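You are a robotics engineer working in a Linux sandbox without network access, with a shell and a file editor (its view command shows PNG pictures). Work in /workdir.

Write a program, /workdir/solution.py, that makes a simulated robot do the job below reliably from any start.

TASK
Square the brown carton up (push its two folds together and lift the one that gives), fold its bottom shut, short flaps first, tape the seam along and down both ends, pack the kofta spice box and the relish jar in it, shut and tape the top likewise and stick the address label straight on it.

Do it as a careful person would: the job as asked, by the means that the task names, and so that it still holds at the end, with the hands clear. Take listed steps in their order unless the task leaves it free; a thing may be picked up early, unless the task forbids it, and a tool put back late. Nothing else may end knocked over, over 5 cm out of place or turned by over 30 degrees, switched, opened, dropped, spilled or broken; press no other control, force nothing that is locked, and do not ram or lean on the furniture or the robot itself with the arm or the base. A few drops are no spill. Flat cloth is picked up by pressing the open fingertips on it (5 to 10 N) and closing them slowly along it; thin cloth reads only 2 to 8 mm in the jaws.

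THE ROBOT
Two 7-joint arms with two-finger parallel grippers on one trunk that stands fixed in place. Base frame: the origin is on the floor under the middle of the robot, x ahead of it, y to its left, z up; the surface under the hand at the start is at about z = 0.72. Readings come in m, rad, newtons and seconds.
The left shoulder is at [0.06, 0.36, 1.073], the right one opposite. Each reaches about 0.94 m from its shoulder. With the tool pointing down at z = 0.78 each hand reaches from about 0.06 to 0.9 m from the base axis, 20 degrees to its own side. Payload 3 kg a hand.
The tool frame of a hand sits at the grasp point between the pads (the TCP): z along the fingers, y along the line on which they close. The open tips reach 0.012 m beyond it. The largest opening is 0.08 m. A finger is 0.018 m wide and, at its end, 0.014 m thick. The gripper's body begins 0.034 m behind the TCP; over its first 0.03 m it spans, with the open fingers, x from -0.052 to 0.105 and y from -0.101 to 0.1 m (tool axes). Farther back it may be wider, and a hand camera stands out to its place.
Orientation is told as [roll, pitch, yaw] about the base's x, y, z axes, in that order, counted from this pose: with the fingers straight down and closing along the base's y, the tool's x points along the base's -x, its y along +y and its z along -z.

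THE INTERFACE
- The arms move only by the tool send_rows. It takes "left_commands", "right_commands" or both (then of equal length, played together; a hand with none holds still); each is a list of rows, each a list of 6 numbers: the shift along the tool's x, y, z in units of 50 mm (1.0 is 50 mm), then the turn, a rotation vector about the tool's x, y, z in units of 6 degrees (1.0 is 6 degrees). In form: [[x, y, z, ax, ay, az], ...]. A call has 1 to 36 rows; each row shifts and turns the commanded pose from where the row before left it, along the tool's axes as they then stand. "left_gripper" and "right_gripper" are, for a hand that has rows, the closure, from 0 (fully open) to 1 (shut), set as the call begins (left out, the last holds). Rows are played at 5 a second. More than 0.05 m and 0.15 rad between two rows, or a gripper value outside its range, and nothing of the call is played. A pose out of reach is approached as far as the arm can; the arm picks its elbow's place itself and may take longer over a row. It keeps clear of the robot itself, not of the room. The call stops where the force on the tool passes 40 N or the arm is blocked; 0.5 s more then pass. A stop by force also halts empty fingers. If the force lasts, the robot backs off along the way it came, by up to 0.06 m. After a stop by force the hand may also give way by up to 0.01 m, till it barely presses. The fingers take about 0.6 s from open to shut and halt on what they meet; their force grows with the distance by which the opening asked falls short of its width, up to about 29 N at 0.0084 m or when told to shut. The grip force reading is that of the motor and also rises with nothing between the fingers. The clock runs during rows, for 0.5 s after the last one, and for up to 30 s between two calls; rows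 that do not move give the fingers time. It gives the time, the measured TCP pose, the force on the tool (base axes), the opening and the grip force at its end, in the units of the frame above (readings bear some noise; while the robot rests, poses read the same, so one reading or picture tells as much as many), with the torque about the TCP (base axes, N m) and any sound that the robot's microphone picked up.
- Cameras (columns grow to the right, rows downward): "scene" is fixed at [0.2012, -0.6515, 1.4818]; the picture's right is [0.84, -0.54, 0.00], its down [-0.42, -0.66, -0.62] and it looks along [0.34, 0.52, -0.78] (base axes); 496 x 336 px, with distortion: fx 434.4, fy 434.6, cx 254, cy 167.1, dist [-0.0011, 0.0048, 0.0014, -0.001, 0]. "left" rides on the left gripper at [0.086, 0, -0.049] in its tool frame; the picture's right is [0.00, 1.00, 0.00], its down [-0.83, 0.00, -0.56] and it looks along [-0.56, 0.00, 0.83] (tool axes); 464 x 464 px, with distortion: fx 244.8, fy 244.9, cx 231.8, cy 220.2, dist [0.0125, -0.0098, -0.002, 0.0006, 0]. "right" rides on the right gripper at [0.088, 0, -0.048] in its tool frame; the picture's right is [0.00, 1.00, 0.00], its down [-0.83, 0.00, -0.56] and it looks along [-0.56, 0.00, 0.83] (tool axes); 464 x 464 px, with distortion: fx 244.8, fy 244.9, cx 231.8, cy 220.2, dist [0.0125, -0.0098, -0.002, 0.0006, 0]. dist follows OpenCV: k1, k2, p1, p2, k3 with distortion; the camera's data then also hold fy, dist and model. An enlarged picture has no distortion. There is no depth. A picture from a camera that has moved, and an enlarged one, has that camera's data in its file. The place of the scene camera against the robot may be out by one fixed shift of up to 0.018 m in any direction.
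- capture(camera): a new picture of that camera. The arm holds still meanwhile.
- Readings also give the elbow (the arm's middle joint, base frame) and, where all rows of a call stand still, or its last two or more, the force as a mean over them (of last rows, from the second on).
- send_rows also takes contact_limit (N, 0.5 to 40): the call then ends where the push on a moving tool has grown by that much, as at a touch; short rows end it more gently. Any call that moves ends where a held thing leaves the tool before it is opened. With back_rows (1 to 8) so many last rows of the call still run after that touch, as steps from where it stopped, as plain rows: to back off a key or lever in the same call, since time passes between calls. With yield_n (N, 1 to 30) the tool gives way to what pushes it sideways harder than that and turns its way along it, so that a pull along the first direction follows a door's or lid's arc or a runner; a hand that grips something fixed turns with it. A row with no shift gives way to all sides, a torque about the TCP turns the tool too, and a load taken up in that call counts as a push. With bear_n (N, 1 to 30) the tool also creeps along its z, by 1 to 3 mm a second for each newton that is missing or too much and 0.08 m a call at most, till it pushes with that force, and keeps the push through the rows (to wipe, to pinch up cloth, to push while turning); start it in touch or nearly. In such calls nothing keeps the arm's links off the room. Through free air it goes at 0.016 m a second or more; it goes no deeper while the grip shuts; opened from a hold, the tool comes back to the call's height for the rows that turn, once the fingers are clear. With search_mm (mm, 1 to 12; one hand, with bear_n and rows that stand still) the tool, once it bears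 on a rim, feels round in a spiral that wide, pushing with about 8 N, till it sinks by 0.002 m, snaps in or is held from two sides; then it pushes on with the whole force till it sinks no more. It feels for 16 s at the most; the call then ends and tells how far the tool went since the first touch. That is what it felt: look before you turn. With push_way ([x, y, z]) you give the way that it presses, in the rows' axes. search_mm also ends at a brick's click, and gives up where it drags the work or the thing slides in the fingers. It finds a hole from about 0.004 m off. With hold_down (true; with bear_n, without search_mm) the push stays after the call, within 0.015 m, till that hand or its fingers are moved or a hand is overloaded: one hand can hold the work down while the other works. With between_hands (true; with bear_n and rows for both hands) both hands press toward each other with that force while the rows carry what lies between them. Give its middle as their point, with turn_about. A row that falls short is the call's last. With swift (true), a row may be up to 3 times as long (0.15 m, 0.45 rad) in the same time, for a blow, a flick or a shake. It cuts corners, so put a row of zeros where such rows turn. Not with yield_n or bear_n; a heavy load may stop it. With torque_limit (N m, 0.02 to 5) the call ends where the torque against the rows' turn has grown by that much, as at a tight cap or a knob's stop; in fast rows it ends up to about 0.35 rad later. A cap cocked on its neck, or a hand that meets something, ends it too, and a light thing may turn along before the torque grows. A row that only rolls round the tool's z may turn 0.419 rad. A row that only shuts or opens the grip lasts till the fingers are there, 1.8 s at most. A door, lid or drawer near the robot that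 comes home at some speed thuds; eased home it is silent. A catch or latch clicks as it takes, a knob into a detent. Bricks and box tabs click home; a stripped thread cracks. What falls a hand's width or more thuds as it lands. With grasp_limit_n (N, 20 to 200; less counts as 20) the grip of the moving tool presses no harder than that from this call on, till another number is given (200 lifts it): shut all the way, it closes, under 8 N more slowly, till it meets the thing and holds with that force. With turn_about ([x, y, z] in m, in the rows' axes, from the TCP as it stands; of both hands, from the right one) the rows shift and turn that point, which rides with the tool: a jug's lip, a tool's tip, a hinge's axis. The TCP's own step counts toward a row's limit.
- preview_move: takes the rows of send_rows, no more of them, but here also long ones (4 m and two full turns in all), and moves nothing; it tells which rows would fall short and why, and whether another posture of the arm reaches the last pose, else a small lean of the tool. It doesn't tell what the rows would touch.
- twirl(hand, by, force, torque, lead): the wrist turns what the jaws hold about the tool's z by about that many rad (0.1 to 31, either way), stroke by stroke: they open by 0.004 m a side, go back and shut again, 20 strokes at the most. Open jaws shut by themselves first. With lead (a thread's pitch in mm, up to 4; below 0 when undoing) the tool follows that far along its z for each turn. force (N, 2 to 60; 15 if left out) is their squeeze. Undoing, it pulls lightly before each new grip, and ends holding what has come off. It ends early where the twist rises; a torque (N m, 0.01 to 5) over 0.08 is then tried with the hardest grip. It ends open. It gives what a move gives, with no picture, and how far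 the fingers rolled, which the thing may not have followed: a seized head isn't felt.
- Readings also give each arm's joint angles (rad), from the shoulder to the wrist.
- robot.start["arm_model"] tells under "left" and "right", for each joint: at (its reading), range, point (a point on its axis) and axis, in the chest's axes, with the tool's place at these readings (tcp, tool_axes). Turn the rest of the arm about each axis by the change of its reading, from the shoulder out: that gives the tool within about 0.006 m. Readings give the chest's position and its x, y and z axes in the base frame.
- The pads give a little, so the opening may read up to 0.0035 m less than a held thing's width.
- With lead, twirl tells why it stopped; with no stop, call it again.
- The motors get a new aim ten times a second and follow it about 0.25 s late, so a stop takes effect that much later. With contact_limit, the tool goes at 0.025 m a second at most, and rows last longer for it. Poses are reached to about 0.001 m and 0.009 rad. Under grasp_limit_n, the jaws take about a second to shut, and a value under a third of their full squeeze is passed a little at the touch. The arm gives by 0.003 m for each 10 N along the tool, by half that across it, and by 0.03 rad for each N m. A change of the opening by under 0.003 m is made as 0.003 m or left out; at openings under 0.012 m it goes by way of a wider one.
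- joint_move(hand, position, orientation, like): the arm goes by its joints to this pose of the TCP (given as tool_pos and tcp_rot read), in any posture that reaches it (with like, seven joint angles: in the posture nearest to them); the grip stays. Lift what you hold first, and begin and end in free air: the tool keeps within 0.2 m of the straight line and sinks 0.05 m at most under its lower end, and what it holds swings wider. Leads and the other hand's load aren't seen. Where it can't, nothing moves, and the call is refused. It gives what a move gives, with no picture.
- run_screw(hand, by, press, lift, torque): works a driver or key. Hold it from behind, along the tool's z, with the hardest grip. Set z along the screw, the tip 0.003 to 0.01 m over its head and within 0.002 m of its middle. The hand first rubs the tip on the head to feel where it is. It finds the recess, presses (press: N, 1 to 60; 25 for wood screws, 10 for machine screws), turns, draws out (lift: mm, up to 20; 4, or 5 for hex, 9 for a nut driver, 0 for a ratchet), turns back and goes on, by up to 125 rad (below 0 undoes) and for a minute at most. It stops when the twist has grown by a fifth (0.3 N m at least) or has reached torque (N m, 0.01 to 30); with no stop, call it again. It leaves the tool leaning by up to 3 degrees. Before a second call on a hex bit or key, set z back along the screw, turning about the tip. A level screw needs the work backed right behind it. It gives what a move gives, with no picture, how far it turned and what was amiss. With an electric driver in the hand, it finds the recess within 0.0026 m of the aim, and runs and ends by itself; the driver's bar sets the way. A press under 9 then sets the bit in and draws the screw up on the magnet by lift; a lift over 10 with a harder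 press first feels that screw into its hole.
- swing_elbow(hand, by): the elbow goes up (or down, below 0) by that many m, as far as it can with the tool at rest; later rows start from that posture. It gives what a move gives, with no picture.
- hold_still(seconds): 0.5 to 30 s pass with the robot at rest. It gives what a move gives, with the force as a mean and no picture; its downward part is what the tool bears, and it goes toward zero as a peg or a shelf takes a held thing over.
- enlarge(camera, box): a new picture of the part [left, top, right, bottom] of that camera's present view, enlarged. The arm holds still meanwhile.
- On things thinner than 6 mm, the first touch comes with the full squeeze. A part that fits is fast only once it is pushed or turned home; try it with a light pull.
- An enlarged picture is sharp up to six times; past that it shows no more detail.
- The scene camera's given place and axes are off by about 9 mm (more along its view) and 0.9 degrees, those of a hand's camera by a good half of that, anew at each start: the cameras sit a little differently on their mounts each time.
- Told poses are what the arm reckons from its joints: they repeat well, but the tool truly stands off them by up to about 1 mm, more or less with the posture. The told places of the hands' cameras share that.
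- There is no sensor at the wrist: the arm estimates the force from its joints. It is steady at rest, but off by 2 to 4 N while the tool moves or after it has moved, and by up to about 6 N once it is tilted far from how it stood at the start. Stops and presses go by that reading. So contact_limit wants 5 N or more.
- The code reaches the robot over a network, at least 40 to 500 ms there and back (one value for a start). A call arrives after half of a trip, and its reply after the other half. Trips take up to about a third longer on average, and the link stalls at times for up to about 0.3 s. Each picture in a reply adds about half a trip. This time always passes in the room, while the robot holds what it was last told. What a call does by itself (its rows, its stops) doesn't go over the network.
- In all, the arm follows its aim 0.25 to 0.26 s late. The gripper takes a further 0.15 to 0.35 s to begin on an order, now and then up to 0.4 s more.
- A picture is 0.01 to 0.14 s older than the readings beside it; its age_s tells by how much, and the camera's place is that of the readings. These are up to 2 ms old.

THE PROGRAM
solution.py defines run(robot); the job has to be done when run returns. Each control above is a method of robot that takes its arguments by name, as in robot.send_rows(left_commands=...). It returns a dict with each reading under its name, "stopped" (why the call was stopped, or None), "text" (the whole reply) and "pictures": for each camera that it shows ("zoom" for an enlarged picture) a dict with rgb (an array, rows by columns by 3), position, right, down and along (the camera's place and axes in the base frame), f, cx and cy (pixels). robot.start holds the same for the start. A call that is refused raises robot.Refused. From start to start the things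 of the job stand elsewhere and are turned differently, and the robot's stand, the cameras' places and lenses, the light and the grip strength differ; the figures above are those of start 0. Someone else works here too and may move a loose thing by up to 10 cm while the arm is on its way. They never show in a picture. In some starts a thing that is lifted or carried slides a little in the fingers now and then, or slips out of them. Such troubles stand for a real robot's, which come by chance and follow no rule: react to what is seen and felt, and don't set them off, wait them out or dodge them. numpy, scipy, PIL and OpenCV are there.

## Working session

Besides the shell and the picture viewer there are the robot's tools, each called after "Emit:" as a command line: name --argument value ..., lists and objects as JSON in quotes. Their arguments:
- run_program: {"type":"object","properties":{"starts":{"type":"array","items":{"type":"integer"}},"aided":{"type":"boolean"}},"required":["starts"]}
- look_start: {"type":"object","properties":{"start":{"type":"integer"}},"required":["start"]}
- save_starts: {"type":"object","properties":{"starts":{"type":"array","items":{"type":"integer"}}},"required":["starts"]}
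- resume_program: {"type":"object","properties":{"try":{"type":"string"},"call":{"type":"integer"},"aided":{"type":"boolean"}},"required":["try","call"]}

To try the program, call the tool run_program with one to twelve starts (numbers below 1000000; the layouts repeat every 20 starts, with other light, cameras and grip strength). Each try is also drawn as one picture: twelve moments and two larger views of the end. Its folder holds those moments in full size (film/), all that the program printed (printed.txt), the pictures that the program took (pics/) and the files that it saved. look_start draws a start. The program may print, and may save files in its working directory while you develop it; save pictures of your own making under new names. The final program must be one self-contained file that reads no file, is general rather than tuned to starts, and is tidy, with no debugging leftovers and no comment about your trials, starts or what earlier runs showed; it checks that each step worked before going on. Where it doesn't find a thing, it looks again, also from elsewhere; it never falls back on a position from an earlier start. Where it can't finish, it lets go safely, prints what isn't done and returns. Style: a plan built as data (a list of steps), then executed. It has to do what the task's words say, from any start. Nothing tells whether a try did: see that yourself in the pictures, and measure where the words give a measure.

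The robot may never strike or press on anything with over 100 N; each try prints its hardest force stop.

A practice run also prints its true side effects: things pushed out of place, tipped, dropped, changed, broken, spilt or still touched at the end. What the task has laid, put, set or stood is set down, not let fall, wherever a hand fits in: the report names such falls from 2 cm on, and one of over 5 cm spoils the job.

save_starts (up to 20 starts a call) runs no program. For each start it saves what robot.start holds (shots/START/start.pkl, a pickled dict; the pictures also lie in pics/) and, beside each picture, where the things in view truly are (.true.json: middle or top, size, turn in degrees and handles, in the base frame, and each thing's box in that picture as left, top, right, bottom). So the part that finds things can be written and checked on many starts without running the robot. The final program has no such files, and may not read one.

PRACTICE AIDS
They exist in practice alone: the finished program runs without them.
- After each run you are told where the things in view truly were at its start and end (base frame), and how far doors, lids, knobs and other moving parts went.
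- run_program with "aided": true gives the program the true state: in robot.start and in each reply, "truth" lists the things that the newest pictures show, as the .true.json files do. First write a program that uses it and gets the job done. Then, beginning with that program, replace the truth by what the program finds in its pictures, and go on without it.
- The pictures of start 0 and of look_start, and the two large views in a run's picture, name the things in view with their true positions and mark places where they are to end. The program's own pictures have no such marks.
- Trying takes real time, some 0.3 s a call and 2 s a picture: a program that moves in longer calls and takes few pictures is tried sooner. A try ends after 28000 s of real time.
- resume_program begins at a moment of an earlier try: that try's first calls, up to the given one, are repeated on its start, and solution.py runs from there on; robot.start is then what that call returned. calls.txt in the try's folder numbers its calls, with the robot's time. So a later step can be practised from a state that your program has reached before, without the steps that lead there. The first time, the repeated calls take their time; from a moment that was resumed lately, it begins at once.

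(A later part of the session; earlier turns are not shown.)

```bash
cd /workdir/dev && cat src/d_things.py src/e_arms.py
```

```text
# ---------------------------------------------------------------- shapes of the things

RIGHT_SIDE, FAR_END, LEFT_SIDE, NEAR_END = range(4)
LONG, SHORT = (RIGHT_SIDE, LEFT_SIDE), (FAR_END, NEAR_END)
OPEN, SHUT = (0, 0, 0, 0), (90, 90, 90, 90)      # flap angles, in that order
GUN_ROLLER = vec(0.1412, -0.0502, 0)             # gun axes: handle to nose, towards the blade, up when it lies
GUN_ROLL = vec(0.036, 0.009, 0)
GUN_HANDLE = ((-0.153, -0.019), (-0.0282, -0.0062), (-0.015, 0.015))
GUN_Z, ROLLER_RADIUS, ROLL_RADIUS, HUB_RADIUS, ROLL_HALF = TABLE + 0.029, 0.0123, 0.0535, 0.037, 0.025
LEAFLET_WIDTH, LEAFLET_HEIGHT, LEAFLET_LEAN = 0.42, 0.32, 35


def hand_blocks(pose, opening=0.0, whole=True):
    """The gripper, and with `whole` its camera and wrist too, as boxes."""
    gap = opening / 2
    spans = [((-0.02, 0.02), (-0.102, 0.102), (-0.105 if whole else -0.06, -0.034))]
    for s in (-1, 1):
        spans += [((-0.01, 0.01), sorted((s * gap, s * (gap + 0.015))), (-0.008, TIP)),
                  ((-0.011, 0.011), sorted((s * (gap + 0.002), s * (gap + 0.027))), (-0.036, -0.008))]
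    if whole:
        spans += [((-0.052, -0.02), (-0.017, 0.017), (-0.08, -0.045)), ((0.078, 0.115), (-0.016, 0.016), (-0.083, -0.05)),
                  ((0.02, 0.09), (-0.01, 0.01), (-0.13, -0.083)), ((-0.046, 0.046), (-0.046, 0.046), (-0.27, -0.105))]
    return [Block.spanning(pose.p, pose.R, *span) for span in spans]


def tube_faces(origin, along, across, tube, shear, lower, upper):
    """Both faces of the four walls and eight flaps; the origin is the middle of the first wall's inner face."""
    slant = WIDTH * (along * cos(shear) + across * sin(shear))
    start = origin - along * LENGTH / 2
    ring = [start, start + along * LENGTH, start + along * LENGTH + slant, start + slant, start]
    sense = np.cross(along, across)
    faces = []
    for k in range(4):
        span = ring[k + 1] - ring[k]
        way = unit(span)
        out = np.cross(way, sense)
        half = HEIGHT / 2 - SHORT_DROP * (k % 2)
        gap = way * (0.003 if k % 2 else 0.001)
        middle = ring[k] + out * CARD / 2
        for side in (-CARD / 2, CARD / 2):
            faces.append(quad(middle + out * side - tube * half, span, tube * 2 * half))
            for end, angle in ((-tube, lower[k]), (tube, upper[k])):
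                normal = out * cos(angle) + end * sin(angle)
                faces.append(quad(middle + end * half + gap + normal * side, span - 2 * gap,
                                  FLAP * (end * cos(angle) - out * sin(angle))))
    return faces


def lying_faces(values):
    """The carton on a long wall: that wall's place, then how far it is opened."""
    place = Place(*values[:3])
    shear = values[3] if len(values) > 3 else 2.0
    return tube_faces(place.at(z=TABLE + CARD), place.along, Z, place.across, shear, OPEN, OPEN)


def standing_faces(values, rim):
    """The carton with its upper hinges at `rim`: place, angle between the walls, the four upper flaps."""
    place, shear = Place(*values[:3]), values[3]
    origin = place.at(-WIDTH / 2 * cos(shear), -WIDTH / 2 * sin(shear), rim - HEIGHT / 2)
    return tube_faces(origin, place.along, place.across, Z, shear, OPEN if rim == RIM_INVERTED else SHUT, values[4:8])


def label_faces(values, z=LABEL_Z):
    place = Place(*values[:3])
    return [quad(place.at(-LABEL_LENGTH / 2, -LABEL_WIDTH / 2, z), place.along * LABEL_LENGTH, place.across * LABEL_WIDTH)]


def leaflet_faces(place):
    """The leaflet's foot, as it shows on a chart of the table."""
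    return [quad(place.at(0, -LEAFLET_WIDTH / 2), place.across * LEAFLET_WIDTH, place.along * 0.04)]


def lid_faces(values):
    return [disc(vec(values[0], values[1], TABLE + JAR_HEIGHT), JAR_RADIUS - 0.001)]


def gun_faces(values):
    """The gun's red parts: handle and hub."""
    place = Place(*values)
    hub = disc(place.at(*GUN_ROLL[:2], GUN_Z + ROLL_HALF), HUB_RADIUS, 28)
    return Block.spanning(place.at(z=GUN_Z), place.axes, *GUN_HANDLE).faces() + [hub]


def blocks_of(name, place):
    """A thing on the table (of the carton, its flat state) as boxes to keep clear of."""
    if name == "carton":
        return [Block.standing(place, (-0.112, 0.262), (-0.127, 0.127), (0, 0.013))]
    if name == "jar":
        return [Block.standing(place.shifted(0, 0, yaw), (-0.026, 0.026), (-0.014, 0.014), (0, JAR_HEIGHT))
                for yaw in (0, 60, 120)]
    if name == "box":
        return [Block(place.at(z=TABLE + BOX_SIZE[2] / 2), place.axes, BOX_SIZE / 2)]
    if name == "gun":
        roll = place.shifted(*GUN_ROLL[:2])
        return ([Block.standing(roll.shifted(0, 0, yaw), (-0.054, 0.054), (-0.023, 0.023), (0, 0.058)) for yaw in (0, 45, 90, 135)]
                + [Block.standing(place, *GUN_HANDLE[:2], (0, 0.045)), Block.standing(place, (0.08, 0.155), (-0.063, -0.015), (0, 0.056))])
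    if name == "label":
        return [Block.standing(place, (-0.033, 0.086), (-0.06, 0.06), (0, 0.075)),
                Block.standing(place, (-0.057, -0.033), (-0.038, 0.038), (0.06, 0.076))]
    axes = turn(place.across, LEAFLET_LEAN) @ place.axes
    return [Block.spanning(place.at(), axes, (0, 0.05), (-LEAFLET_WIDTH / 2, LEAFLET_WIDTH / 2), (0, LEAFLET_HEIGHT))]


def standing_block(place, rim, splay):
    half = SIDE + FLAP * sin(max(0, splay))
    return Block.standing(place, (-END, END), (-half, half), (0, rim + FLAP - TABLE))


def block_faces(name, place):
    return [face for block in blocks_of(name, place) for face in block.faces()]


def card_contrast(view):
    return view.warmth, view.brown, view.neutral


def filled(mask, size):
    return cv2.morphologyEx(mask.astype(np.uint8), cv2.MORPH_CLOSE, np.ones((size, size), np.uint8)) > 0


LYING = Outline(lying_faces, card_contrast)
LABEL = Outline(label_faces, lambda v: (v.rgb.min(2), v.white, ~v.white))
JAR = Outline(lid_faces, lambda v: (v.rgb[..., 1] - v.rgb[..., 2], v.yellow, v.free))
BOX = Outline(lambda values: block_faces("box", Place(*values)), lambda v: (v.warmth, v.warm, v.neutral))
GUN = Outline(gun_faces, lambda v: (v.rgb[..., 0] - 2 * v.rgb[..., 1] + 0.8 * v.rgb[..., 2], v.red, ~v.red))


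class Looks(NamedTuple):
    """How to search for a thing: its shape and colour, the level that shows it, the yaws it may have."""
    faces: Callable
    colour: Callable
    z: float
    yaws: range
    least_score: float
    outline: Outline = None


LOOKS = {
    "carton": Looks(lying_faces, lambda v: v.card, TABLE + 0.008, range(-140, -39, 4), 0.5, LYING),
    "label": Looks(label_faces, lambda v: filled(v.white, 7), LABEL_Z, range(-60, 61, 6), 0.45, LABEL),
    "leaflet": Looks(leaflet_faces, lambda v: filled(v.pale & v.free, 25), TABLE + 0.01, range(-24, 25, 2), 0.3),
    "jar": Looks(lid_faces, lambda v: v.yellow, TABLE + JAR_HEIGHT - 0.003, range(1), 0.45, JAR),
    "box": Looks(BOX.faces, lambda v: filled(v.warm, 7), TABLE + 0.03, range(0, 180, 10), 0.45, BOX),
    "gun": Looks(GUN.faces, lambda v: v.red, TABLE + 0.05, range(-180, 180, 5), 0.45, GUN),
}


def find(name, views, near=None, others=(), roughly=False):
    """The thing's place in the views, leaving the faces of other things aside; None if it isn't there."""
    looks = LOOKS[name]
    large = name in ("carton", "leaflet")
    span = 0.42 if large or name == "gun" else 0.2
    xs, ys = ((0.15, 1.05), (-0.95, 0.65)) if near is None else np.add.outer(near[:2], (-span, span))
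    chart = Chart(xs, ys, 0.006 if large else 0.003)
    colour = chart.mean(views, lambda v: looks.colour(v) & ~v.silhouette(others, 1), looks.z)
    for _ in range(4):
        place, score = chart.best_place(colour, looks.faces, looks.yaws)
        if score < looks.least_score:
            break
        if roughly or looks.outline is None:
            return place
        values, found = fit_outline(views, looks.outline, place, (0.02, 0.02, 10), (7, 4, 2.5, 2.5))
        if found > 0.4:
            return Place(*values)
        colour[np.hypot(chart.grid[..., 0] - place.x, chart.grid[..., 1] - place.y) < 0.035] = 0
    return None


def fit_standing(views, rim, guess, shear, flaps):
    """Place, wall angle and upper flap angles of the standing carton, and how well they fit the views."""
    outline = Outline(lambda values: standing_faces(values, rim), card_contrast)
    gains = [view.free * (2.0 * view.brown - 1) for view in views]
    ribs, levels = [view.ribbed for view in views], [view.level for view in views]

    def refined(values, *reaches):
        return fit_outline(views, outline, values, (0.02, 0.02, 8, 8 if shear < 85 else 1.5, 3, 3, 3, 3), reaches)

    def evidence(values, k):
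        """How well the carton fills the brown in the views, and how much flap k's edge looks like a cut through the flutes."""
        faces = outline.faces(values)
        inner, outer = faces[6 * k + 2], faces[6 * k + 5]
        along = np.arange(0, np.linalg.norm(inner[3] - inner[2]), 0.0025)
        edge = ((inner[2] + outer[2]) / 2 + unit(inner[3] - inner[2]) * along[:, None])[None]
        total = 0.0
        for view, gain, rib, level in zip(views, gains, ribs, levels):
            slopes = np.nan_to_num(np.clip(np.gradient(view.sample(level, edge)[0]), -0.15, 0.15))
            flutes = abs((slopes * np.exp(2j * np.pi * along / FLUTE_PITCH)).mean())
            total += gain[view.silhouette(faces)].sum() / 4000 + np.nan_to_num(view.sample(rib, edge)).mean() + 10 * flutes
        return total

    values = vec(*guess, shear, *flaps)
    for reaches in ((20, 12, 7, 4), (7, 4)):
        values, _ = refined(values, *reaches)
        for k in range(0 if flaps is SHUT else 4):
            values = max((np.where(np.arange(8) == 4 + k, angle, values) for angle in range(-70, 93, 2)),
                         key=lambda trial: evidence(trial, k))
    return refined(values, 5, 3, 2.5)


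def tape_shows(views, carton, rim):
    """Whether tape, which has another hue than the card, lies all along the seam and down both ends."""
    def contrast(view, line):
        tape, card = ([np.nanmean(view.sample(hue, np.array([line + carton.across * a for a in offsets])), 0)
                       for hue in (view.redness, view.yellowness)] for offsets in ((-0.01, 0.01), (-0.05, 0.05)))
        return np.hypot(*np.nan_to_num(np.subtract(tape, card)))

    seam = np.linspace(carton.at(-0.1, 0, rim), carton.at(0.1, 0, rim), 40)
    ends = [np.linspace(carton.at(end * END, 0, rim - 0.008), carton.at(end * END, 0, rim - 0.035), 10) for end in (1, -1)]
    stretches = [np.max([contrast(view, seam) for view in views], 0), *map(contrast, views, ends)]
    return all((stretch > 0.04).mean() > 0.85 for stretch in stretches)


def handle_in(view):
    """The width of the gun's handle and the row where it ends, in a picture from the hand that holds it."""
    red = (view.redness > 0.22) & (view.yellowness < 0.45 * view.redness)
    _, parts = cv2.connectedComponents(cv2.morphologyEx(red.astype(np.uint8), cv2.MORPH_OPEN, np.ones((5, 5), np.uint8)))
    column = int(view.middle[0])
    level = view.level[340:-4, column - 12:column + 12].mean(1)
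    return vec(((parts == parts[100, column]) & red)[20:60].sum(1).mean(),
               340 + np.argmin(gaussian_filter1d(level, 1.2, order=1, mode="nearest")))


def interior(views, carton):
    """The inside of the upright carton, as each view shows it."""
    points = placed(Chart((-0.1, 0.1), (-0.07, 0.07), 0.002).grid, carton) + Z * (TABLE + 0.045)
    return np.log(np.array([[view.sample(channel, points) for channel in np.moveaxis(view.rgb, -1, 0)] for view in views]) + 0.05)


def changed_area(before, after):
    change = np.abs(np.nan_to_num(after - before)).max(1) > 0.33
    return max(cv2.erode(part.astype(np.uint8), np.ones((4, 4), np.uint8)).sum() for part in change) * 0.002 ** 2


def find_table(views):
    """The table's front left corner, with `along` pointing away from the front edge."""
    chart = Chart((0.2, 0.8), (-0.7, 0.75), 0.004)
    grey = chart.mean(views, lambda v: v.table, TABLE)
    points, grey = chart.grid[np.isfinite(grey)], grey[np.isfinite(grey)]

    def sharpest_rise(positions, values):
        bins = ((positions - positions.min()) / chart.cell).astype(int)
        profile = np.bincount(bins, values) / np.maximum(np.bincount(bins), 20)
        rise = gaussian_filter1d(profile, 2, order=1, mode="nearest") * (np.cumsum(profile) < 8)
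        return rise.max(), positions.min() + chart.cell * (rise.argmax() + 0.5)

    (_, front), yaw = max((sharpest_rise(points @ heading(yaw), grey), yaw) for yaw in np.arange(-12, 12.1, 0.5))
    strip = np.abs(points @ heading(yaw) - front - 0.16) < 0.14
    _, left = sharpest_rise(points[strip] @ heading(yaw - 90), grey[strip])
    return Place(*(heading(yaw) * front + heading(yaw - 90) * left)[:2], yaw)


# ---------------------------------------------------------------- the arms

CAMERA = Pose(vec(0.087, 0, -0.0485), turn(Y, -34.26) @ turn(Z, 90))      # in tool axes


def viewpoint(eye, target, yaw):
    """The hand pose that puts its camera at the eye, looking at the target."""
    along = unit(target - eye)
    right = unit(heading(yaw + 90) - along * (heading(yaw + 90) @ along))
    R = np.column_stack([right, np.cross(along, right), along]) @ CAMERA.R.T
    return Pose(eye - R @ CAMERA.p, R)


def twist_and_lean(hand, pose):
    """A pose's yaw, counted within the wrist's range, and the lean that comes on top of it."""
    axis = np.cross(-Z, pose.R[:, 2])
    lean = axis * np.arctan2(np.linalg.norm(axis), -pose.R[2, 2]) / max(np.linalg.norm(axis), 1e-9)
    middle = yaw_of(pose.p - SHOULDER[hand]) + (45 if hand == "right" else -45)
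    yaw = middle + wrap(yaw_of(-Rotation.from_rotvec(-lean).apply(pose.R[:, 0])) - middle)
    return yaw, turn(Z, -yaw) @ lean


def within_reach(hand, pose):
    arm = pose.wrist - SHOULDER[hand]
    return pose.moved(-unit(arm) * max(0, np.linalg.norm(arm) - 0.775))


def glide(hand, start, end, count=8):
    """Poses from start to end that turn the wrist the way round that it can go."""
    (yaw0, lean0), (yaw1, lean1) = twist_and_lean(hand, start), twist_and_lean(hand, end)
    poses = [Pose(start.p + (end.p - start.p) * t, turn(Z, yaw0 + (yaw1 - yaw0) * t)
                  @ Rotation.from_rotvec(lean0 + (lean1 - lean0) * t).as_matrix() @ FINGERS_DOWN)
             for t in np.arange(1, count) / count]
    return [within_reach(hand, pose) for pose in poses] + [end]


class Arms:
    """Sends the hands along poses and keeps their latest readings."""

    def __init__(self, robot):
        self.robot, self.reply, self.heard = robot, robot.start, ""
        self.aim = {hand: self.pose(hand) for hand in HANDS}

    def pose(self, hand):
        R = Rotation.from_euler("xyz", self.reply[hand + "_tcp_rot"]).as_matrix() @ FINGERS_DOWN
        return Pose(vec(*self.reply[hand + "_tool_pos"]), R)

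    def force(self, hand):
        return vec(*self.reply[hand + "_wrist_force"])

    def width(self, hand):
        return self.reply[hand + "_width"]

    def order(self, control, **arguments):
        try:
            self.reply = getattr(self.robot, control)(**arguments)
        except self.robot.Refused as refusal:
            self.aim = {hand: self.pose(hand) for hand in HANDS}
            raise Trouble(str(refusal)) from None

    def rows_for(self, paths, step, spin):
        rows = {hand: [] for hand in paths}
        for ends in zip(*paths.values()):
            legs = [(end.p - self.aim[hand].p, Rotation.from_matrix(self.aim[hand].R.T @ end.R).as_rotvec(degrees=True))
                    for hand, end in zip(paths, ends)]
            count = int(max(max(np.linalg.norm(shift) / step, np.linalg.norm(twist) / spin) for shift, twist in legs)) + 1
            for hand, end, (shift, twist) in zip(paths, ends, legs):
                for k in range(count):
                    R = self.aim[hand].R @ Rotation.from_rotvec(twist * k / count, degrees=True).as_matrix()
                    rows[hand].append(np.concatenate([R.T @ shift / 0.05, twist / 6]) / count)
                self.aim[hand] = end
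        return rows

    def follow(self, paths, grips, step=0.048, spin=8.4, rest=0, **options):
        """Plays the hands' paths together. True if a touch that was asked for ended them."""
        rows = {hand: np.array(own + [np.zeros(6)] * rest) for hand, own in self.rows_for(paths, step, spin).items()}
        options.update({hand + "_gripper": grip for hand, grip in zip(paths, grips) if grip is not None})
        for first in range(0, max(map(len, rows.values())), 36):
            self.order("send_rows", **{hand + "_commands": own[first:first + 36].tolist() for hand, own in rows.items()}, **options)
            lines = self.reply["text"].splitlines()
            self.heard += " ".join(line for line in lines if line.startswith("heard"))
            fault = self.reply["stopped"] or next((line for line in lines if "out of reach" in line), None)
            if fault:
                self.aim.update({hand: self.pose(hand) for hand in paths})
                if "as much as was asked" in fault:
                    return True
                raise Trouble(fault)
        return False

    def go(self, hand, *poses, grip=None, **options):
        return self.follow({hand: poses or [self.aim[hand]]}, [grip], **options)

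    def go_both(self, *pairs, grips=(None, None), **options):
        """Each pair is a pose for the left hand and one for the right; None keeps a hand where it is."""
        paths = {hand: [self.aim[hand]] for hand in HANDS}
        for pair in pairs:
            for hand, pose in zip(HANDS, pair):
                paths[hand].append(paths[hand][-1] if pose is None else pose)
        return self.follow({hand: path[1:] for hand, path in paths.items()}, grips, **options)

    def fly(self, hand, pose, *then, **options):
        return self.go(hand, *glide(hand, self.aim[hand], pose), *then, **options)

    def fly_both(self, pair, *then, **options):
        glides = [glide(hand, self.aim[hand], pose) for hand, pose in zip(HANDS, pair)]
        return self.go_both(*zip(*glides), *then, **options)

    def rise(self, *hands, height=1.03, **options):
        """Takes the hands (or both) straight up to the height, if they are under it."""
        low = [hand for hand in hands or HANDS if self.aim[hand].p[2] < height - 0.001]
        if low:
            self.follow({hand: [self.aim[hand].at_height(height)] for hand in low}, (), **options)

    def settle(self, hand):
        """Rows are steps from the robot's own aim; with the hand at rest in free air, this one is brought in line with it."""
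        if np.linalg.norm(self.pose(hand).p - self.aim[hand].p) > 0.0018:
            self.aim[hand] = Pose(self.pose(hand).p, self.aim[hand].R)

    def twist(self, hand):
        """How far the upper arm is twisted, which happens bit by bit as the hand travels."""
        return abs(np.degrees(self.reply[hand + "_joint angles"][2]))

    def lift_elbow(self, hand, height):
        with suppress(Trouble):
            self.order("swing_elbow", hand=hand, by=height)

    def take_posture(self, hand, pose, joints):
        angles = Rotation.from_matrix(pose.R @ FINGERS_DOWN).as_euler("xyz")
        self.order("joint_move", hand=hand, position=pose.p.tolist(), orientation=angles.tolist(), like=joints)
        self.aim[hand] = self.pose(hand)

    def picture(self, hand):
        return self.robot.capture(camera=hand)["pictures"][hand]
```

```bash
cd /workdir/dev && cat src/f_poses.py src/h_scene.py
```

```text
# ---------------------------------------------------------------- where the hands go

DRIFT = 0.068                                                    # how far the carton slides while it is squared
ASKEW = turn(Y, -14)                                             # keeps the left wrist off the right shoulder as it lifts the carton
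GUN_GRIP = Pose(vec(-0.032, -0.0172, -0.003), FINGERS_DOWN)      # the hand, in the gun's axes


def pitched(way, pitch):
    """Tool axes with the fingers pointing that way and down by the pitch, one above the other."""
    return hand_axes(np.cross(Z, way), -way, 90 - pitch)


def squaring(base, angle, push, lift=0.0):
    """The fingertips at the two folds of the carton, which lies on a wall at `base` and is opened by the angle."""
    behind = CARD * sin(angle)
    if angle > 45:                                               # the rising wall must miss the left gripper
        behind = max(behind, 0.038 + CARD * sin(angle) - (0.059 - CARD * cos(angle)) * cos(angle) / sin(angle))
    low = np.interp(angle, (15, 30, 50), (0.003, 0.0045, 0.006))
    left = base.at(push - LENGTH / 2 - behind, 0, TABLE + low)
    right = base.at(LENGTH / 2 + WIDTH * cos(angle) - push, 0, TABLE + CARD + WIDTH * sin(angle) + lift)
    return [Pose(point - R @ vec(-0.009, 0, TIP), R)
            for point, R in ((left, hand_axes(-base.along, lean=5)), (right, hand_axes(base.along, lean=4)))]


def drifted(flat, angle):
    """The carton is slid to the right as it opens, so that it has room to lean over to the left."""
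    return flat.shifted(np.interp(angle, (30, 50, 90), (0, 0.04, 0.085)))


def roof_pinch(lying, shear, pitch):
    """The left hand round the edge of the lying carton's uppermost bottom flap."""
    edge = lying.at(WIDTH * cos(shear), -HEIGHT / 2 - FLAP, TABLE + 1.5 * CARD + WIDTH * sin(shear))
    R = pitched(lying.across, pitch)
    return Pose(edge + R @ vec(0, 0.011, 0.011), R @ ASKEW)


def down_to_roof(lying, shear):
    """The way there, steep at first."""
    return [roof_pinch(lying, shear, pitch).moved(Z * up - lying.across * back)
            for pitch, up, back in ((72, 0.13, 0.02), (64, 0.03, 0.016), (54, 0.006, 0.012), (48, 0, 0))]


def lifted_by_roof(pinch, lying):
    """The way up from there, on which the carton swings round to hang."""
    return [Pose(pinch.p + (Z + lying.across * 0.6) * rise, pitched(lying.across, pitch) @ ASKEW)
            for rise, pitch in ((0.08, 48), (0.12, 55), (0.15, 75), (0.15, 90))]


def stood_down(place, tilt=0.0):
    """The left hand when the carton that hangs from it, askew and tilted, has its lowest edge where it is to stand."""
    pinch = Flap.of(place.shifted(0.02), RIM_INVERTED, LEFT_SIDE).pinch(-1)
    wall = place.across * 2 * SIDE + Z * (RIM_INVERTED - TABLE)
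    return Pose(pinch.p + turn(place.along, tilt) @ wall - wall, pinch.R @ ASKEW)


def astride_corners(carton, shear, gap=0.0):
    """Both hands, a little open, each with its fingertips round a sharp corner of the inverted carton."""
    poses = []
    for side in (-1, 1):
        out, lean_way = heading(carton.yaw + 38) * side, heading(carton.yaw + 12) * side
        corner = carton.at(side * (END + SIDE * cos(shear)), side * SIDE * sin(shear), RIM_INVERTED - 0.03)
        poses.append(tip_at(corner + out * (gap - 0.005), hand_axes(out, lean_way, 47)))
    return poses


class Flap(NamedTuple):
    """An upper flap: the middle of its hinge, the way out of the carton and how far it is folded in."""
    hinge: np.ndarray
    out: np.ndarray
    angle: float

    @classmethod
    def of(cls, carton, rim, which, angle=0.0):
        out, short = heading(carton.yaw + 90 * (which - 1)), which in (FAR_END, NEAR_END)
        return cls(carton.at(z=rim - SHORT_DROP * short) + out * (END_HINGE if short else SIDE_HINGE), out, angle)

    def pinch(self, camera_side):
        """The fingers round the middle of the flap's edge."""
        way, _ = flap_ways(self.out, self.angle)
        return Pose(self.hinge + way * (FLAP - 0.011), hand_axes(np.cross(self.out, Z) * camera_side, -self.out, self.angle))

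    def on_edge(self, angle, R, push=0.0015):
        """The fingertips' end face on the flap's edge."""
        way, _ = flap_ways(self.out, angle)
        return tip_at(self.hinge + way * FLAP + self.out * CARD / 2 + R[:, 2] * push, R)

    def on_face(self, angle, radius, R, face=1, gap=0.0):
        """A fingertip on the flap's outer (1) or inner (-1) face."""
        way, normal = flap_ways(self.out, angle)
        return touching(self.hinge + way * radius + face * normal * (CARD / 2 + gap), face * normal, R)

    def beside_edge(self, angle, gap=0.0):
        """The side of the nearly upright fingers against the flap's edge."""
        way, _ = flap_ways(self.out, angle)
        return Pose(self.hinge + way * FLAP + self.out * (0.011 + gap), hand_axes(self.out, lean=8))


def gun_on(carton, rim, along, up, pitch):
    """The right hand when the gun's roller is at that place over the seam, its handle raised by the pitch."""
    nose = carton.along * cos(pitch) - Z * sin(pitch)
    axes = np.column_stack([nose, np.cross(-carton.across, nose), -carton.across])
    return Pose(carton.at(along, 0, rim + up) + axes @ (GUN_GRIP.p - GUN_ROLLER), axes @ GUN_GRIP.R)


def astride_seam(carton, rim, along):
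    """The left hand with one open finger on each long flap."""
    return Pose(carton.at(along, 0, rim + 0.006), hand_axes(carton.along * np.sign(along)))


def label_pinch(label, back=0.0):
    """The left hand round the label's overhanging end, or that far short of it."""
    return tip_at(label.at(0.017 - LABEL_LENGTH / 2 - back, 0, LABEL_Z), pitched(label.along, 40))


def label_held(carton, along, up, pitch):
    """The left hand with the label's near end at that place over the lid."""
    return tip_at(carton.at(along, LABEL_ACROSS, LID + up), pitched(carton.along, pitch))


def gun_blocks(hand):
    """The gun in the hand, as boxes."""
    axes = hand.R @ GUN_GRIP.R.T
    origin = hand.p - axes @ GUN_GRIP.p - axes @ (Z * GUN_Z)
    return [Block(origin + axes @ b.centre, axes @ b.axes, b.half) for b in blocks_of("gun", Place(0, 0))]


def skimming(start, end):
    """The way from one pose of the hand to another on which the gun stays low; until it hangs, too low for its nose to droop."""
    poses = glide("right", start, end, 12)
    gaps = [np.interp(-pose.R[2, 2], (cos(70), cos(40)), (0.04, 0.003)) for pose in poses]
    return [pose.raised(TABLE + gap - min(block.points(1)[:, 2].min() for block in gun_blocks(pose))) for pose, gap in zip(poses, gaps)]


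def squeezing(pivot, roll, push):
    """Both hands, nearly level, pressing on the long walls at the pivot (a place and its height)."""
    place, z = pivot
    up = turn(place.across, roll) @ Z
    poses = []
    for out, slant in ((place.across, 8 + roll / 6), (-place.across, 8)):
        fingers = -out * cos(slant) - up * sin(slant)
        camera = up * cos(slant) - out * sin(slant)
        R = np.column_stack([camera, np.cross(fingers, camera), fingers])
        poses.append(tip_at(place.at(z=z) + out * (SIDE - push + 0.009 * abs(sin(slant))), R))
    return poses


def quarter_turn(start, end, corner, push=0.006):
    """The squeezed carton turned by 90 degrees, its lowest edge (along, below the pivot) just over the table."""
    pairs = [squeezing(start, -90, push)]
    for angle in np.linspace(0, 90, 16):
        place = Place(*(vec(*start[0]) + (vec(*end[0]) - start[0]) * angle / 90))
        pairs.append(squeezing((place, TABLE + 0.013 + corner[0] * sin(angle) + corner[1] * cos(angle)), angle - 90, push))
    return pairs + [squeezing(end, 0, push)]


def flip_turns(carton, goal):
    """Start, end and lowest edge of the two quarter turns that bring the inverted carton upright at the goal."""
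    midway = goal._replace(yaw=min(goal.yaw, 12))
    return [((carton.shifted(-0.035), TABLE + 0.13), (midway.shifted(0.04), TABLE + END + 0.035), (END + 0.035, 0.13)),
            ((midway.shifted(0.002), TABLE + END + 0.02), (goal.shifted(0.02), TABLE + 0.087), (0.087, END + 0.02))]


def moving_grasps(name, place):
    """Ways to take a thing off the table, the plainest first."""
    if name == "gun":
        return [Pose(place.at(z=GUN_Z) + place.axes @ GUN_GRIP.p, place.axes @ GUN_GRIP.R)]
    if name == "jar":
        return [Pose(place.at(z=TABLE + 0.055), hand_axes(heading(yaw))) for yaw in range(0, 360, 20)]
    return [Pose(place.at(along * end, 0, TABLE + 0.037), hand_axes(place.along * end, lean=lean))
            for along, lean in ((0, 0), (-0.015, 0), (0.015, 0), (-0.02, -25), (0.02, 15)) for end in (1, -1)]


def packing_grasp(name, place, camera_way, floor=0.0):
    """The hand on the jar or the box, leaning so that it can reach the carton's floor."""
    ahead, z, lean = (0.0, 0.052, 34) if name == "jar" else (0.005, 0.033, 34)
    return Pose(place.at(z=TABLE + floor + z) + camera_way * ahead, hand_axes(camera_way, lean=-lean))


def packing_grasps(name, place):
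    ways = [heading(yaw) for yaw in range(0, 360, 20)] if name == "jar" else [place.along, -place.along]
    return [packing_grasp(name, place, way) for way in ways]


# ---------------------------------------------------------------- room to work in

@lru_cache
def hand_shape(opening):
    return np.concatenate([block.points() for block in hand_blocks(Pose(np.zeros(3), np.eye(3)), opening)])


def hand_points(poses, opening=0.0):
    return np.concatenate([pose.p + hand_shape(opening) @ pose.R.T for pose in poses])


def face_points(faces):
    u, v = np.reshape(np.meshgrid(*[np.linspace(0, 1, 14)] * 2), (2, -1, 1))
    return np.concatenate([face[0] + u * (face[1] - face[0]) + v * (face[3] - face[0]) for face in faces])


def underside(*clouds):
    """The lowest of the points over each bit of the table."""
    points = np.concatenate(clouds)
    points = points[np.argsort(points[:, 2])]
    _, first = np.unique(np.floor(points[:, :2] / 0.012) @ (1, 1000), return_index=True)
    return points[first]


def placed(points, place):
    return place.at(z=0) + points @ place.axes.T


def clearance(points, blocks):
    """The least gap between the points and the blocks, up to 0.05."""
    low, high = points.min(0), points.max(0)
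    near = [b for b in blocks if np.linalg.norm(b.centre - np.clip(b.centre, low, high)) < np.linalg.norm(b.half) + 0.05]
    return min([0.05] + [block.distance(points).min() for block in near])


def reach_margin(hand, poses):
    """How far the poses stay within the arm's reach, the wrist's turn and clear of the other arm's shoulder."""
    margins = []
    for pose in poses:
        stretch = np.linalg.norm(pose.wrist - SHOULDER[hand])
        twist = twist_and_lean(hand, pose)[0] - yaw_of(pose.p - SHOULDER[hand]) - (45 if hand == "right" else -45)
        margins += [stretch - 0.3, 0.775 - stretch, (155 - abs(twist)) / 1000,
                    np.linalg.norm(pose.wrist - SHOULDER[hand] * (1, -1, 1)) - 0.2]
    return min(margins)


def sheet_room(*places):
    """The flat carton at those places, counted as thick so that an overlap with anything shows in full."""
    points = underside(*[face_points(lying_faces(place)) for place in places])
    return np.concatenate([points, points + Z * 0.022])


def corners_between(start, goal):
    """Where the flat carton turns the corner if it is slid first lengthwise, or first crosswise."""
    along, across, _ = (goal.at() - start.at()) @ start.axes
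    return start.shifted(along), start.shifted(0, across)


def squaring_room():
    """What the hands and the carton sweep through while it is squared and stood up, in the flat carton's axes."""
    flat = Place(0, 0)
    lying = flat.shifted(DRIFT)
    hands = [pose for angle in (2, 15, 30, 50, 90) for pose in squaring(drifted(flat, angle), angle, -0.01)]
    return np.concatenate([sheet_room(flat), underside(hand_points(hands + down_to_roof(lying, 88), 0.056),
                                                       face_points(lying_faces((*lying, 110)) + lying_faces((*lying, 137))))])


def standing_room():
    """The same while it is stood down, hanging askew, and turned."""
    return underside(*[face_points(standing_faces((*place, *OPEN), RIM_INVERTED))
                       for place in ((0, 0, 0, 72), (0, 0.015, 0, 97), (0, 0, -35, 90))])


def taping_extremes(carton, rim):
    return [gun_on(carton, rim, *way) for way in ((0.14, -0.06, 84), (-0.133, 0, 40), (-0.133, -0.06, 58))]


def working_room(yaw):
    """The same for all that is done to the carton at its working place, which has that yaw."""
    carton = Place(0, 0, yaw)
    hands = [pose for turning in flip_turns(carton, carton) for pair in quarter_turn(*turning, -0.015)[1::4] for pose in pair]
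    guns = taping_extremes(carton, RIM_UPRIGHT)
    return underside(hand_points(hands, 0.048), hand_points(guns, 0.022),
                     face_points(standing_faces((*carton, 90, *OPEN), RIM_INVERTED)),
                     *[block.points() for pose in guns for block in gun_blocks(pose)])

# ---------------------------------------------------------------- what is where

KEEPER = {"carton": "right", "gun": "right", "leaflet": "right", "label": "left", "jar": "left", "box": "left"}
PARK = {"left": Pose(vec(0.40, 0.25, 1.08), hand_axes(heading(135))),
        "right": Pose(vec(0.45, -0.52, 1.08), hand_axes(heading(-135)))}
PARK_JOINTS = {"left": [0.31, -0.61, 0.0, 2.63, 0.0, 1.12, -0.47], "right": [-0.39, -0.39, 0.0, 2.45, 0.0, 1.08, -1.18]}
ASIDE = {"left": Pose(vec(0.3, 0.68, 1.1), hand_axes(-X)),                   # while the other hand works on its side
         "right": Pose(vec(0.16, -0.76, 1.08), hand_axes(heading(-170)))}


class Job:
    """The arms, and what their cameras have shown so far."""

    def __init__(self, robot):
        self.arms = Arms(robot)
        self.mounts = {hand: np.zeros(6) for hand in HANDS}
        self.greys = dict.fromkeys(HANDS)
        self.table = None
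        self.places, self.shapes = {}, {}          # of the things on the table
        self.spots = {}                            # where the carton is to be squared, stood up and worked on
        self.needed = None                         # points of the room that this takes
        self.rim = None                            # height of the carton's upper hinges, once it stands
        self.shear, self.flaps = 2.0, OPEN         # the angle between its walls, and those of its upper flaps
        self.inside = None                         # how it looked inside when the last thing had been packed
        self.seen_done = set()                     # the things found, the seams taped, the things packed, the label stuck
        self.gun_home = None                       # where the gun belongs, until it has been laid back there
        self.barred = []                           # grasps on the way to which the hand has met something
        self.label_in_hand = False
        self.held = None                           # what is held, by which hand, and a pose to set it down in

    @property
    def carton(self):
        return self.places["carton"]

    def flap(self, which):
        return Flap.of(self.carton, self.rim, which, self.flaps[which])

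    def note(self, name, place, shape=None):
        self.places[name], self.shapes[name] = place, shape or blocks_of(name, place)

    def blocks_besides(self, *names):
        return [block for name, shape in self.shapes.items() if name not in names for block in shape]

    def table_margin(self, points):
        """How far the points lie inside the table's front and left edges."""
        return (((points - self.table.at()) @ self.table.axes)[..., :2] * (1, -1)).min()

    def park(self):
        """Takes the hands out of the way, true to their aim and with the elbows on top, where they keep clear of each other."""
        with suppress(Trouble):
            self.arms.rise()
            self.arms.fly_both([PARK[hand] for hand in HANDS])
        for hand in HANDS:
            with suppress(Trouble):
                self.untwist(hand)

    def untwist(self, hand):
        try:
            self.arms.take_posture(hand, PARK[hand], PARK_JOINTS[hand])
        except Trouble:                            # it is easier from where the upper arm stands upright
            upright = SHOULDER[hand] + heading(yaw_of(PARK[hand].p - SHOULDER[hand])) * 0.47
            self.arms.fly(hand, Pose(upright, PARK[hand].R))
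            self.arms.lift_elbow(hand, 0.2)
            self.arms.take_posture(hand, PARK[hand], PARK_JOINTS[hand])

    def look(self, hand):
        view = View(self.arms.picture(hand), self.mounts[hand], self.greys[hand])
        self.greys[hand] = view.grey
        self.arms.settle(hand)
        for each in HANDS:
            view.hide(hand_blocks(self.arms.pose(each), self.arms.width(each), whole=each != hand))
        return view

    def look_from(self, hand, pose):
        self.arms.fly(hand, pose, rest=1)
        return self.look(hand)

    def seek(self, name, views=(), near=None, roughly=False):
        """Finds a thing in the views; failing that, from one lookout after another."""
        hand = KEEPER[name]
        side = 1 if hand == "left" else -1
        lookouts = [viewpoint(vec(x, y * side - 0.1, 1.17), vec(x + 0.12, y * side - 0.1, TABLE), 0)
                    for x, y in ((0.36, 0.2), (0.58, 0.2), (0.55, 0.42), (0.36, 0.42))]
        others = [face for block in self.blocks_besides(name) for face in block.faces()]
        place = find(name, views, near, others, roughly) if views else None
        for lookout in lookouts:
            if place is None:
                self.arms.rise()
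                self.arms.fly_both([lookout if each == hand else PARK[each] for each in HANDS], rest=1)
                place = find(name, [self.look(hand)], None, others, roughly)
        require(place, f"the {name} is nowhere to be seen")
        self.note(name, place)
        return place

    def confirm(self, name, hand):
        """Places the thing more exactly from close by. If it has been moved, looks for it and gives up the move."""
        before = self.places[name]
        values, found = fit_outline([self.look(hand)], LOOKS[name].outline, before, (0.01, 0.01, 5), (20, 12, 7, 4, 2.5))
        if found < 0.25 or before.distance(Place(*values)) > 0.012:
            self.arms.rise(hand, rest=1)
            self.seek(name, [self.look(hand)], near=before)
            raise Trouble(f"the {name} is not where it was")
        self.note(name, Place(*values))

    def watch(self, target, yaws=(135, -105)):
        """A view of the target from either side."""
        self.arms.rise(height=target[2] + 0.12)
        poses = [Pose(target + heading(yaw) * 0.17 + Z * 0.23, hand_axes(heading(yaw))) for yaw in yaws]
        self.arms.fly_both(list(map(within_reach, HANDS, poses)), grips=(int(self.label_in_hand), 0), rest=1)
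        return [self.look(hand) for hand in HANDS]

    def measure_lying(self, guess, shear):
        """Places the carton that lies on its side, and finds how far it is opened."""
        views = self.watch(guess.at(z=TABLE + 0.17))
        values, found = max((fit_outline(views, LYING, (*guess, start), (0.03, 0.03, 10, 15), (20, 12, 7, 4, 2.5))
                             for start in (shear, 55, 20)), key=lambda fit: fit[1])
        require(found > 0.3, "the carton doesn't lie as expected")
        place, self.shear = Place(*values[:3]), values[3]
        self.note("carton", place, [Block.standing(place, (-0.115, 0.15), (-0.127, 0.127), (0, 0.16))])

    def measure_standing(self, flaps=None, guess=None, views=None):
        """Places the standing carton, and finds the angles of its walls and upper flaps. Returns the views."""
        guess, flaps = guess or self.carton, self.flaps if flaps is None else flaps
        views = views or self.watch(guess.at(z=self.rim))
        values, found = fit_standing(views, self.rim, guess, self.shear, flaps)
        if found < 0.5:
            chart = Chart(guess.x + vec(-0.3, 0.3), guess.y + vec(-0.3, 0.3), 0.005)
            rough, _ = chart.best_place(chart.mean(views, lambda v: v.card, self.rim - 0.02) ** 2,
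                                        lambda p: [quad(p.at(-END, -SIDE), p.along * 2 * END, p.across * 2 * SIDE)],
                                        guess.yaw + np.arange(-40, 41, 8))
            values, found = max((values, found), fit_standing(views, self.rim, rough, self.shear, flaps), key=lambda fit: fit[1])
        require(found > 0.3, "the carton doesn't stand as expected")
        place, self.shear, self.flaps = Place(*values[:3]), values[3], values[4:]
        self.note("carton", place, [standing_block(place, self.rim, -min(self.flaps))])
        return views

    def find_carton(self):
        if self.rim:
            self.measure_standing(SHUT if self.rim in self.seen_done else None)
        elif self.shear > 6:
            self.measure_lying(self.carton, self.shear)
        else:
            middle = self.carton.at(0.075)
            middle[0] = min(middle[0], 0.68)
            self.arms.rise()
            self.seek("carton", [self.look_from("right", viewpoint(middle + vec(-0.11, 0, 0.36), middle, 0))], near=self.carton)


def survey(job):
    """Finds all things, and from several views of two of them, how the cameras sit on their mounts."""
    arms = job.arms
    job.shapes.clear()
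    arms.fly_both([viewpoint(vec(0.42, y, 1.2), vec(0.56, y, TABLE), 0) for y in (0.12, -0.4)], grips=(0, 0), rest=1)
    views = {hand: [job.look(hand)] for hand in HANDS}
    carton = job.seek("carton", views["left"] + views["right"], roughly=True)
    label = job.seek("label", views["left"], roughly=True)
    for hand, side, target in (("right", 1, carton.at(0.075)), ("left", -1, (carton.at(-0.1) + label.at()) / 2)):
        target[0] = min(target[0], 0.66)
        for yaw, offset in ((0, vec(-0.12, 0.02, 0.33)), (90, vec(-0.03, -0.11, 0.36)), (160, vec(0.06, -0.05, 0.36))):
            views[hand].append(job.look_from(hand, viewpoint(target + offset * (1, side, 1), target, yaw * side)))
        arms.fly(hand, PARK[hand])
        job.mounts[hand] = fit_mount(views[hand], [(LYING, carton), (LABEL, label)])
    job.table = find_table(views["left"] + views["right"])
    for name in ("carton", "label", "gun", "leaflet", "jar", "box"):
        job.seek(name, views["left"] + views["right"] if name == "leaflet" else views[KEEPER[name]])
    job.seen_done.add("survey")
```

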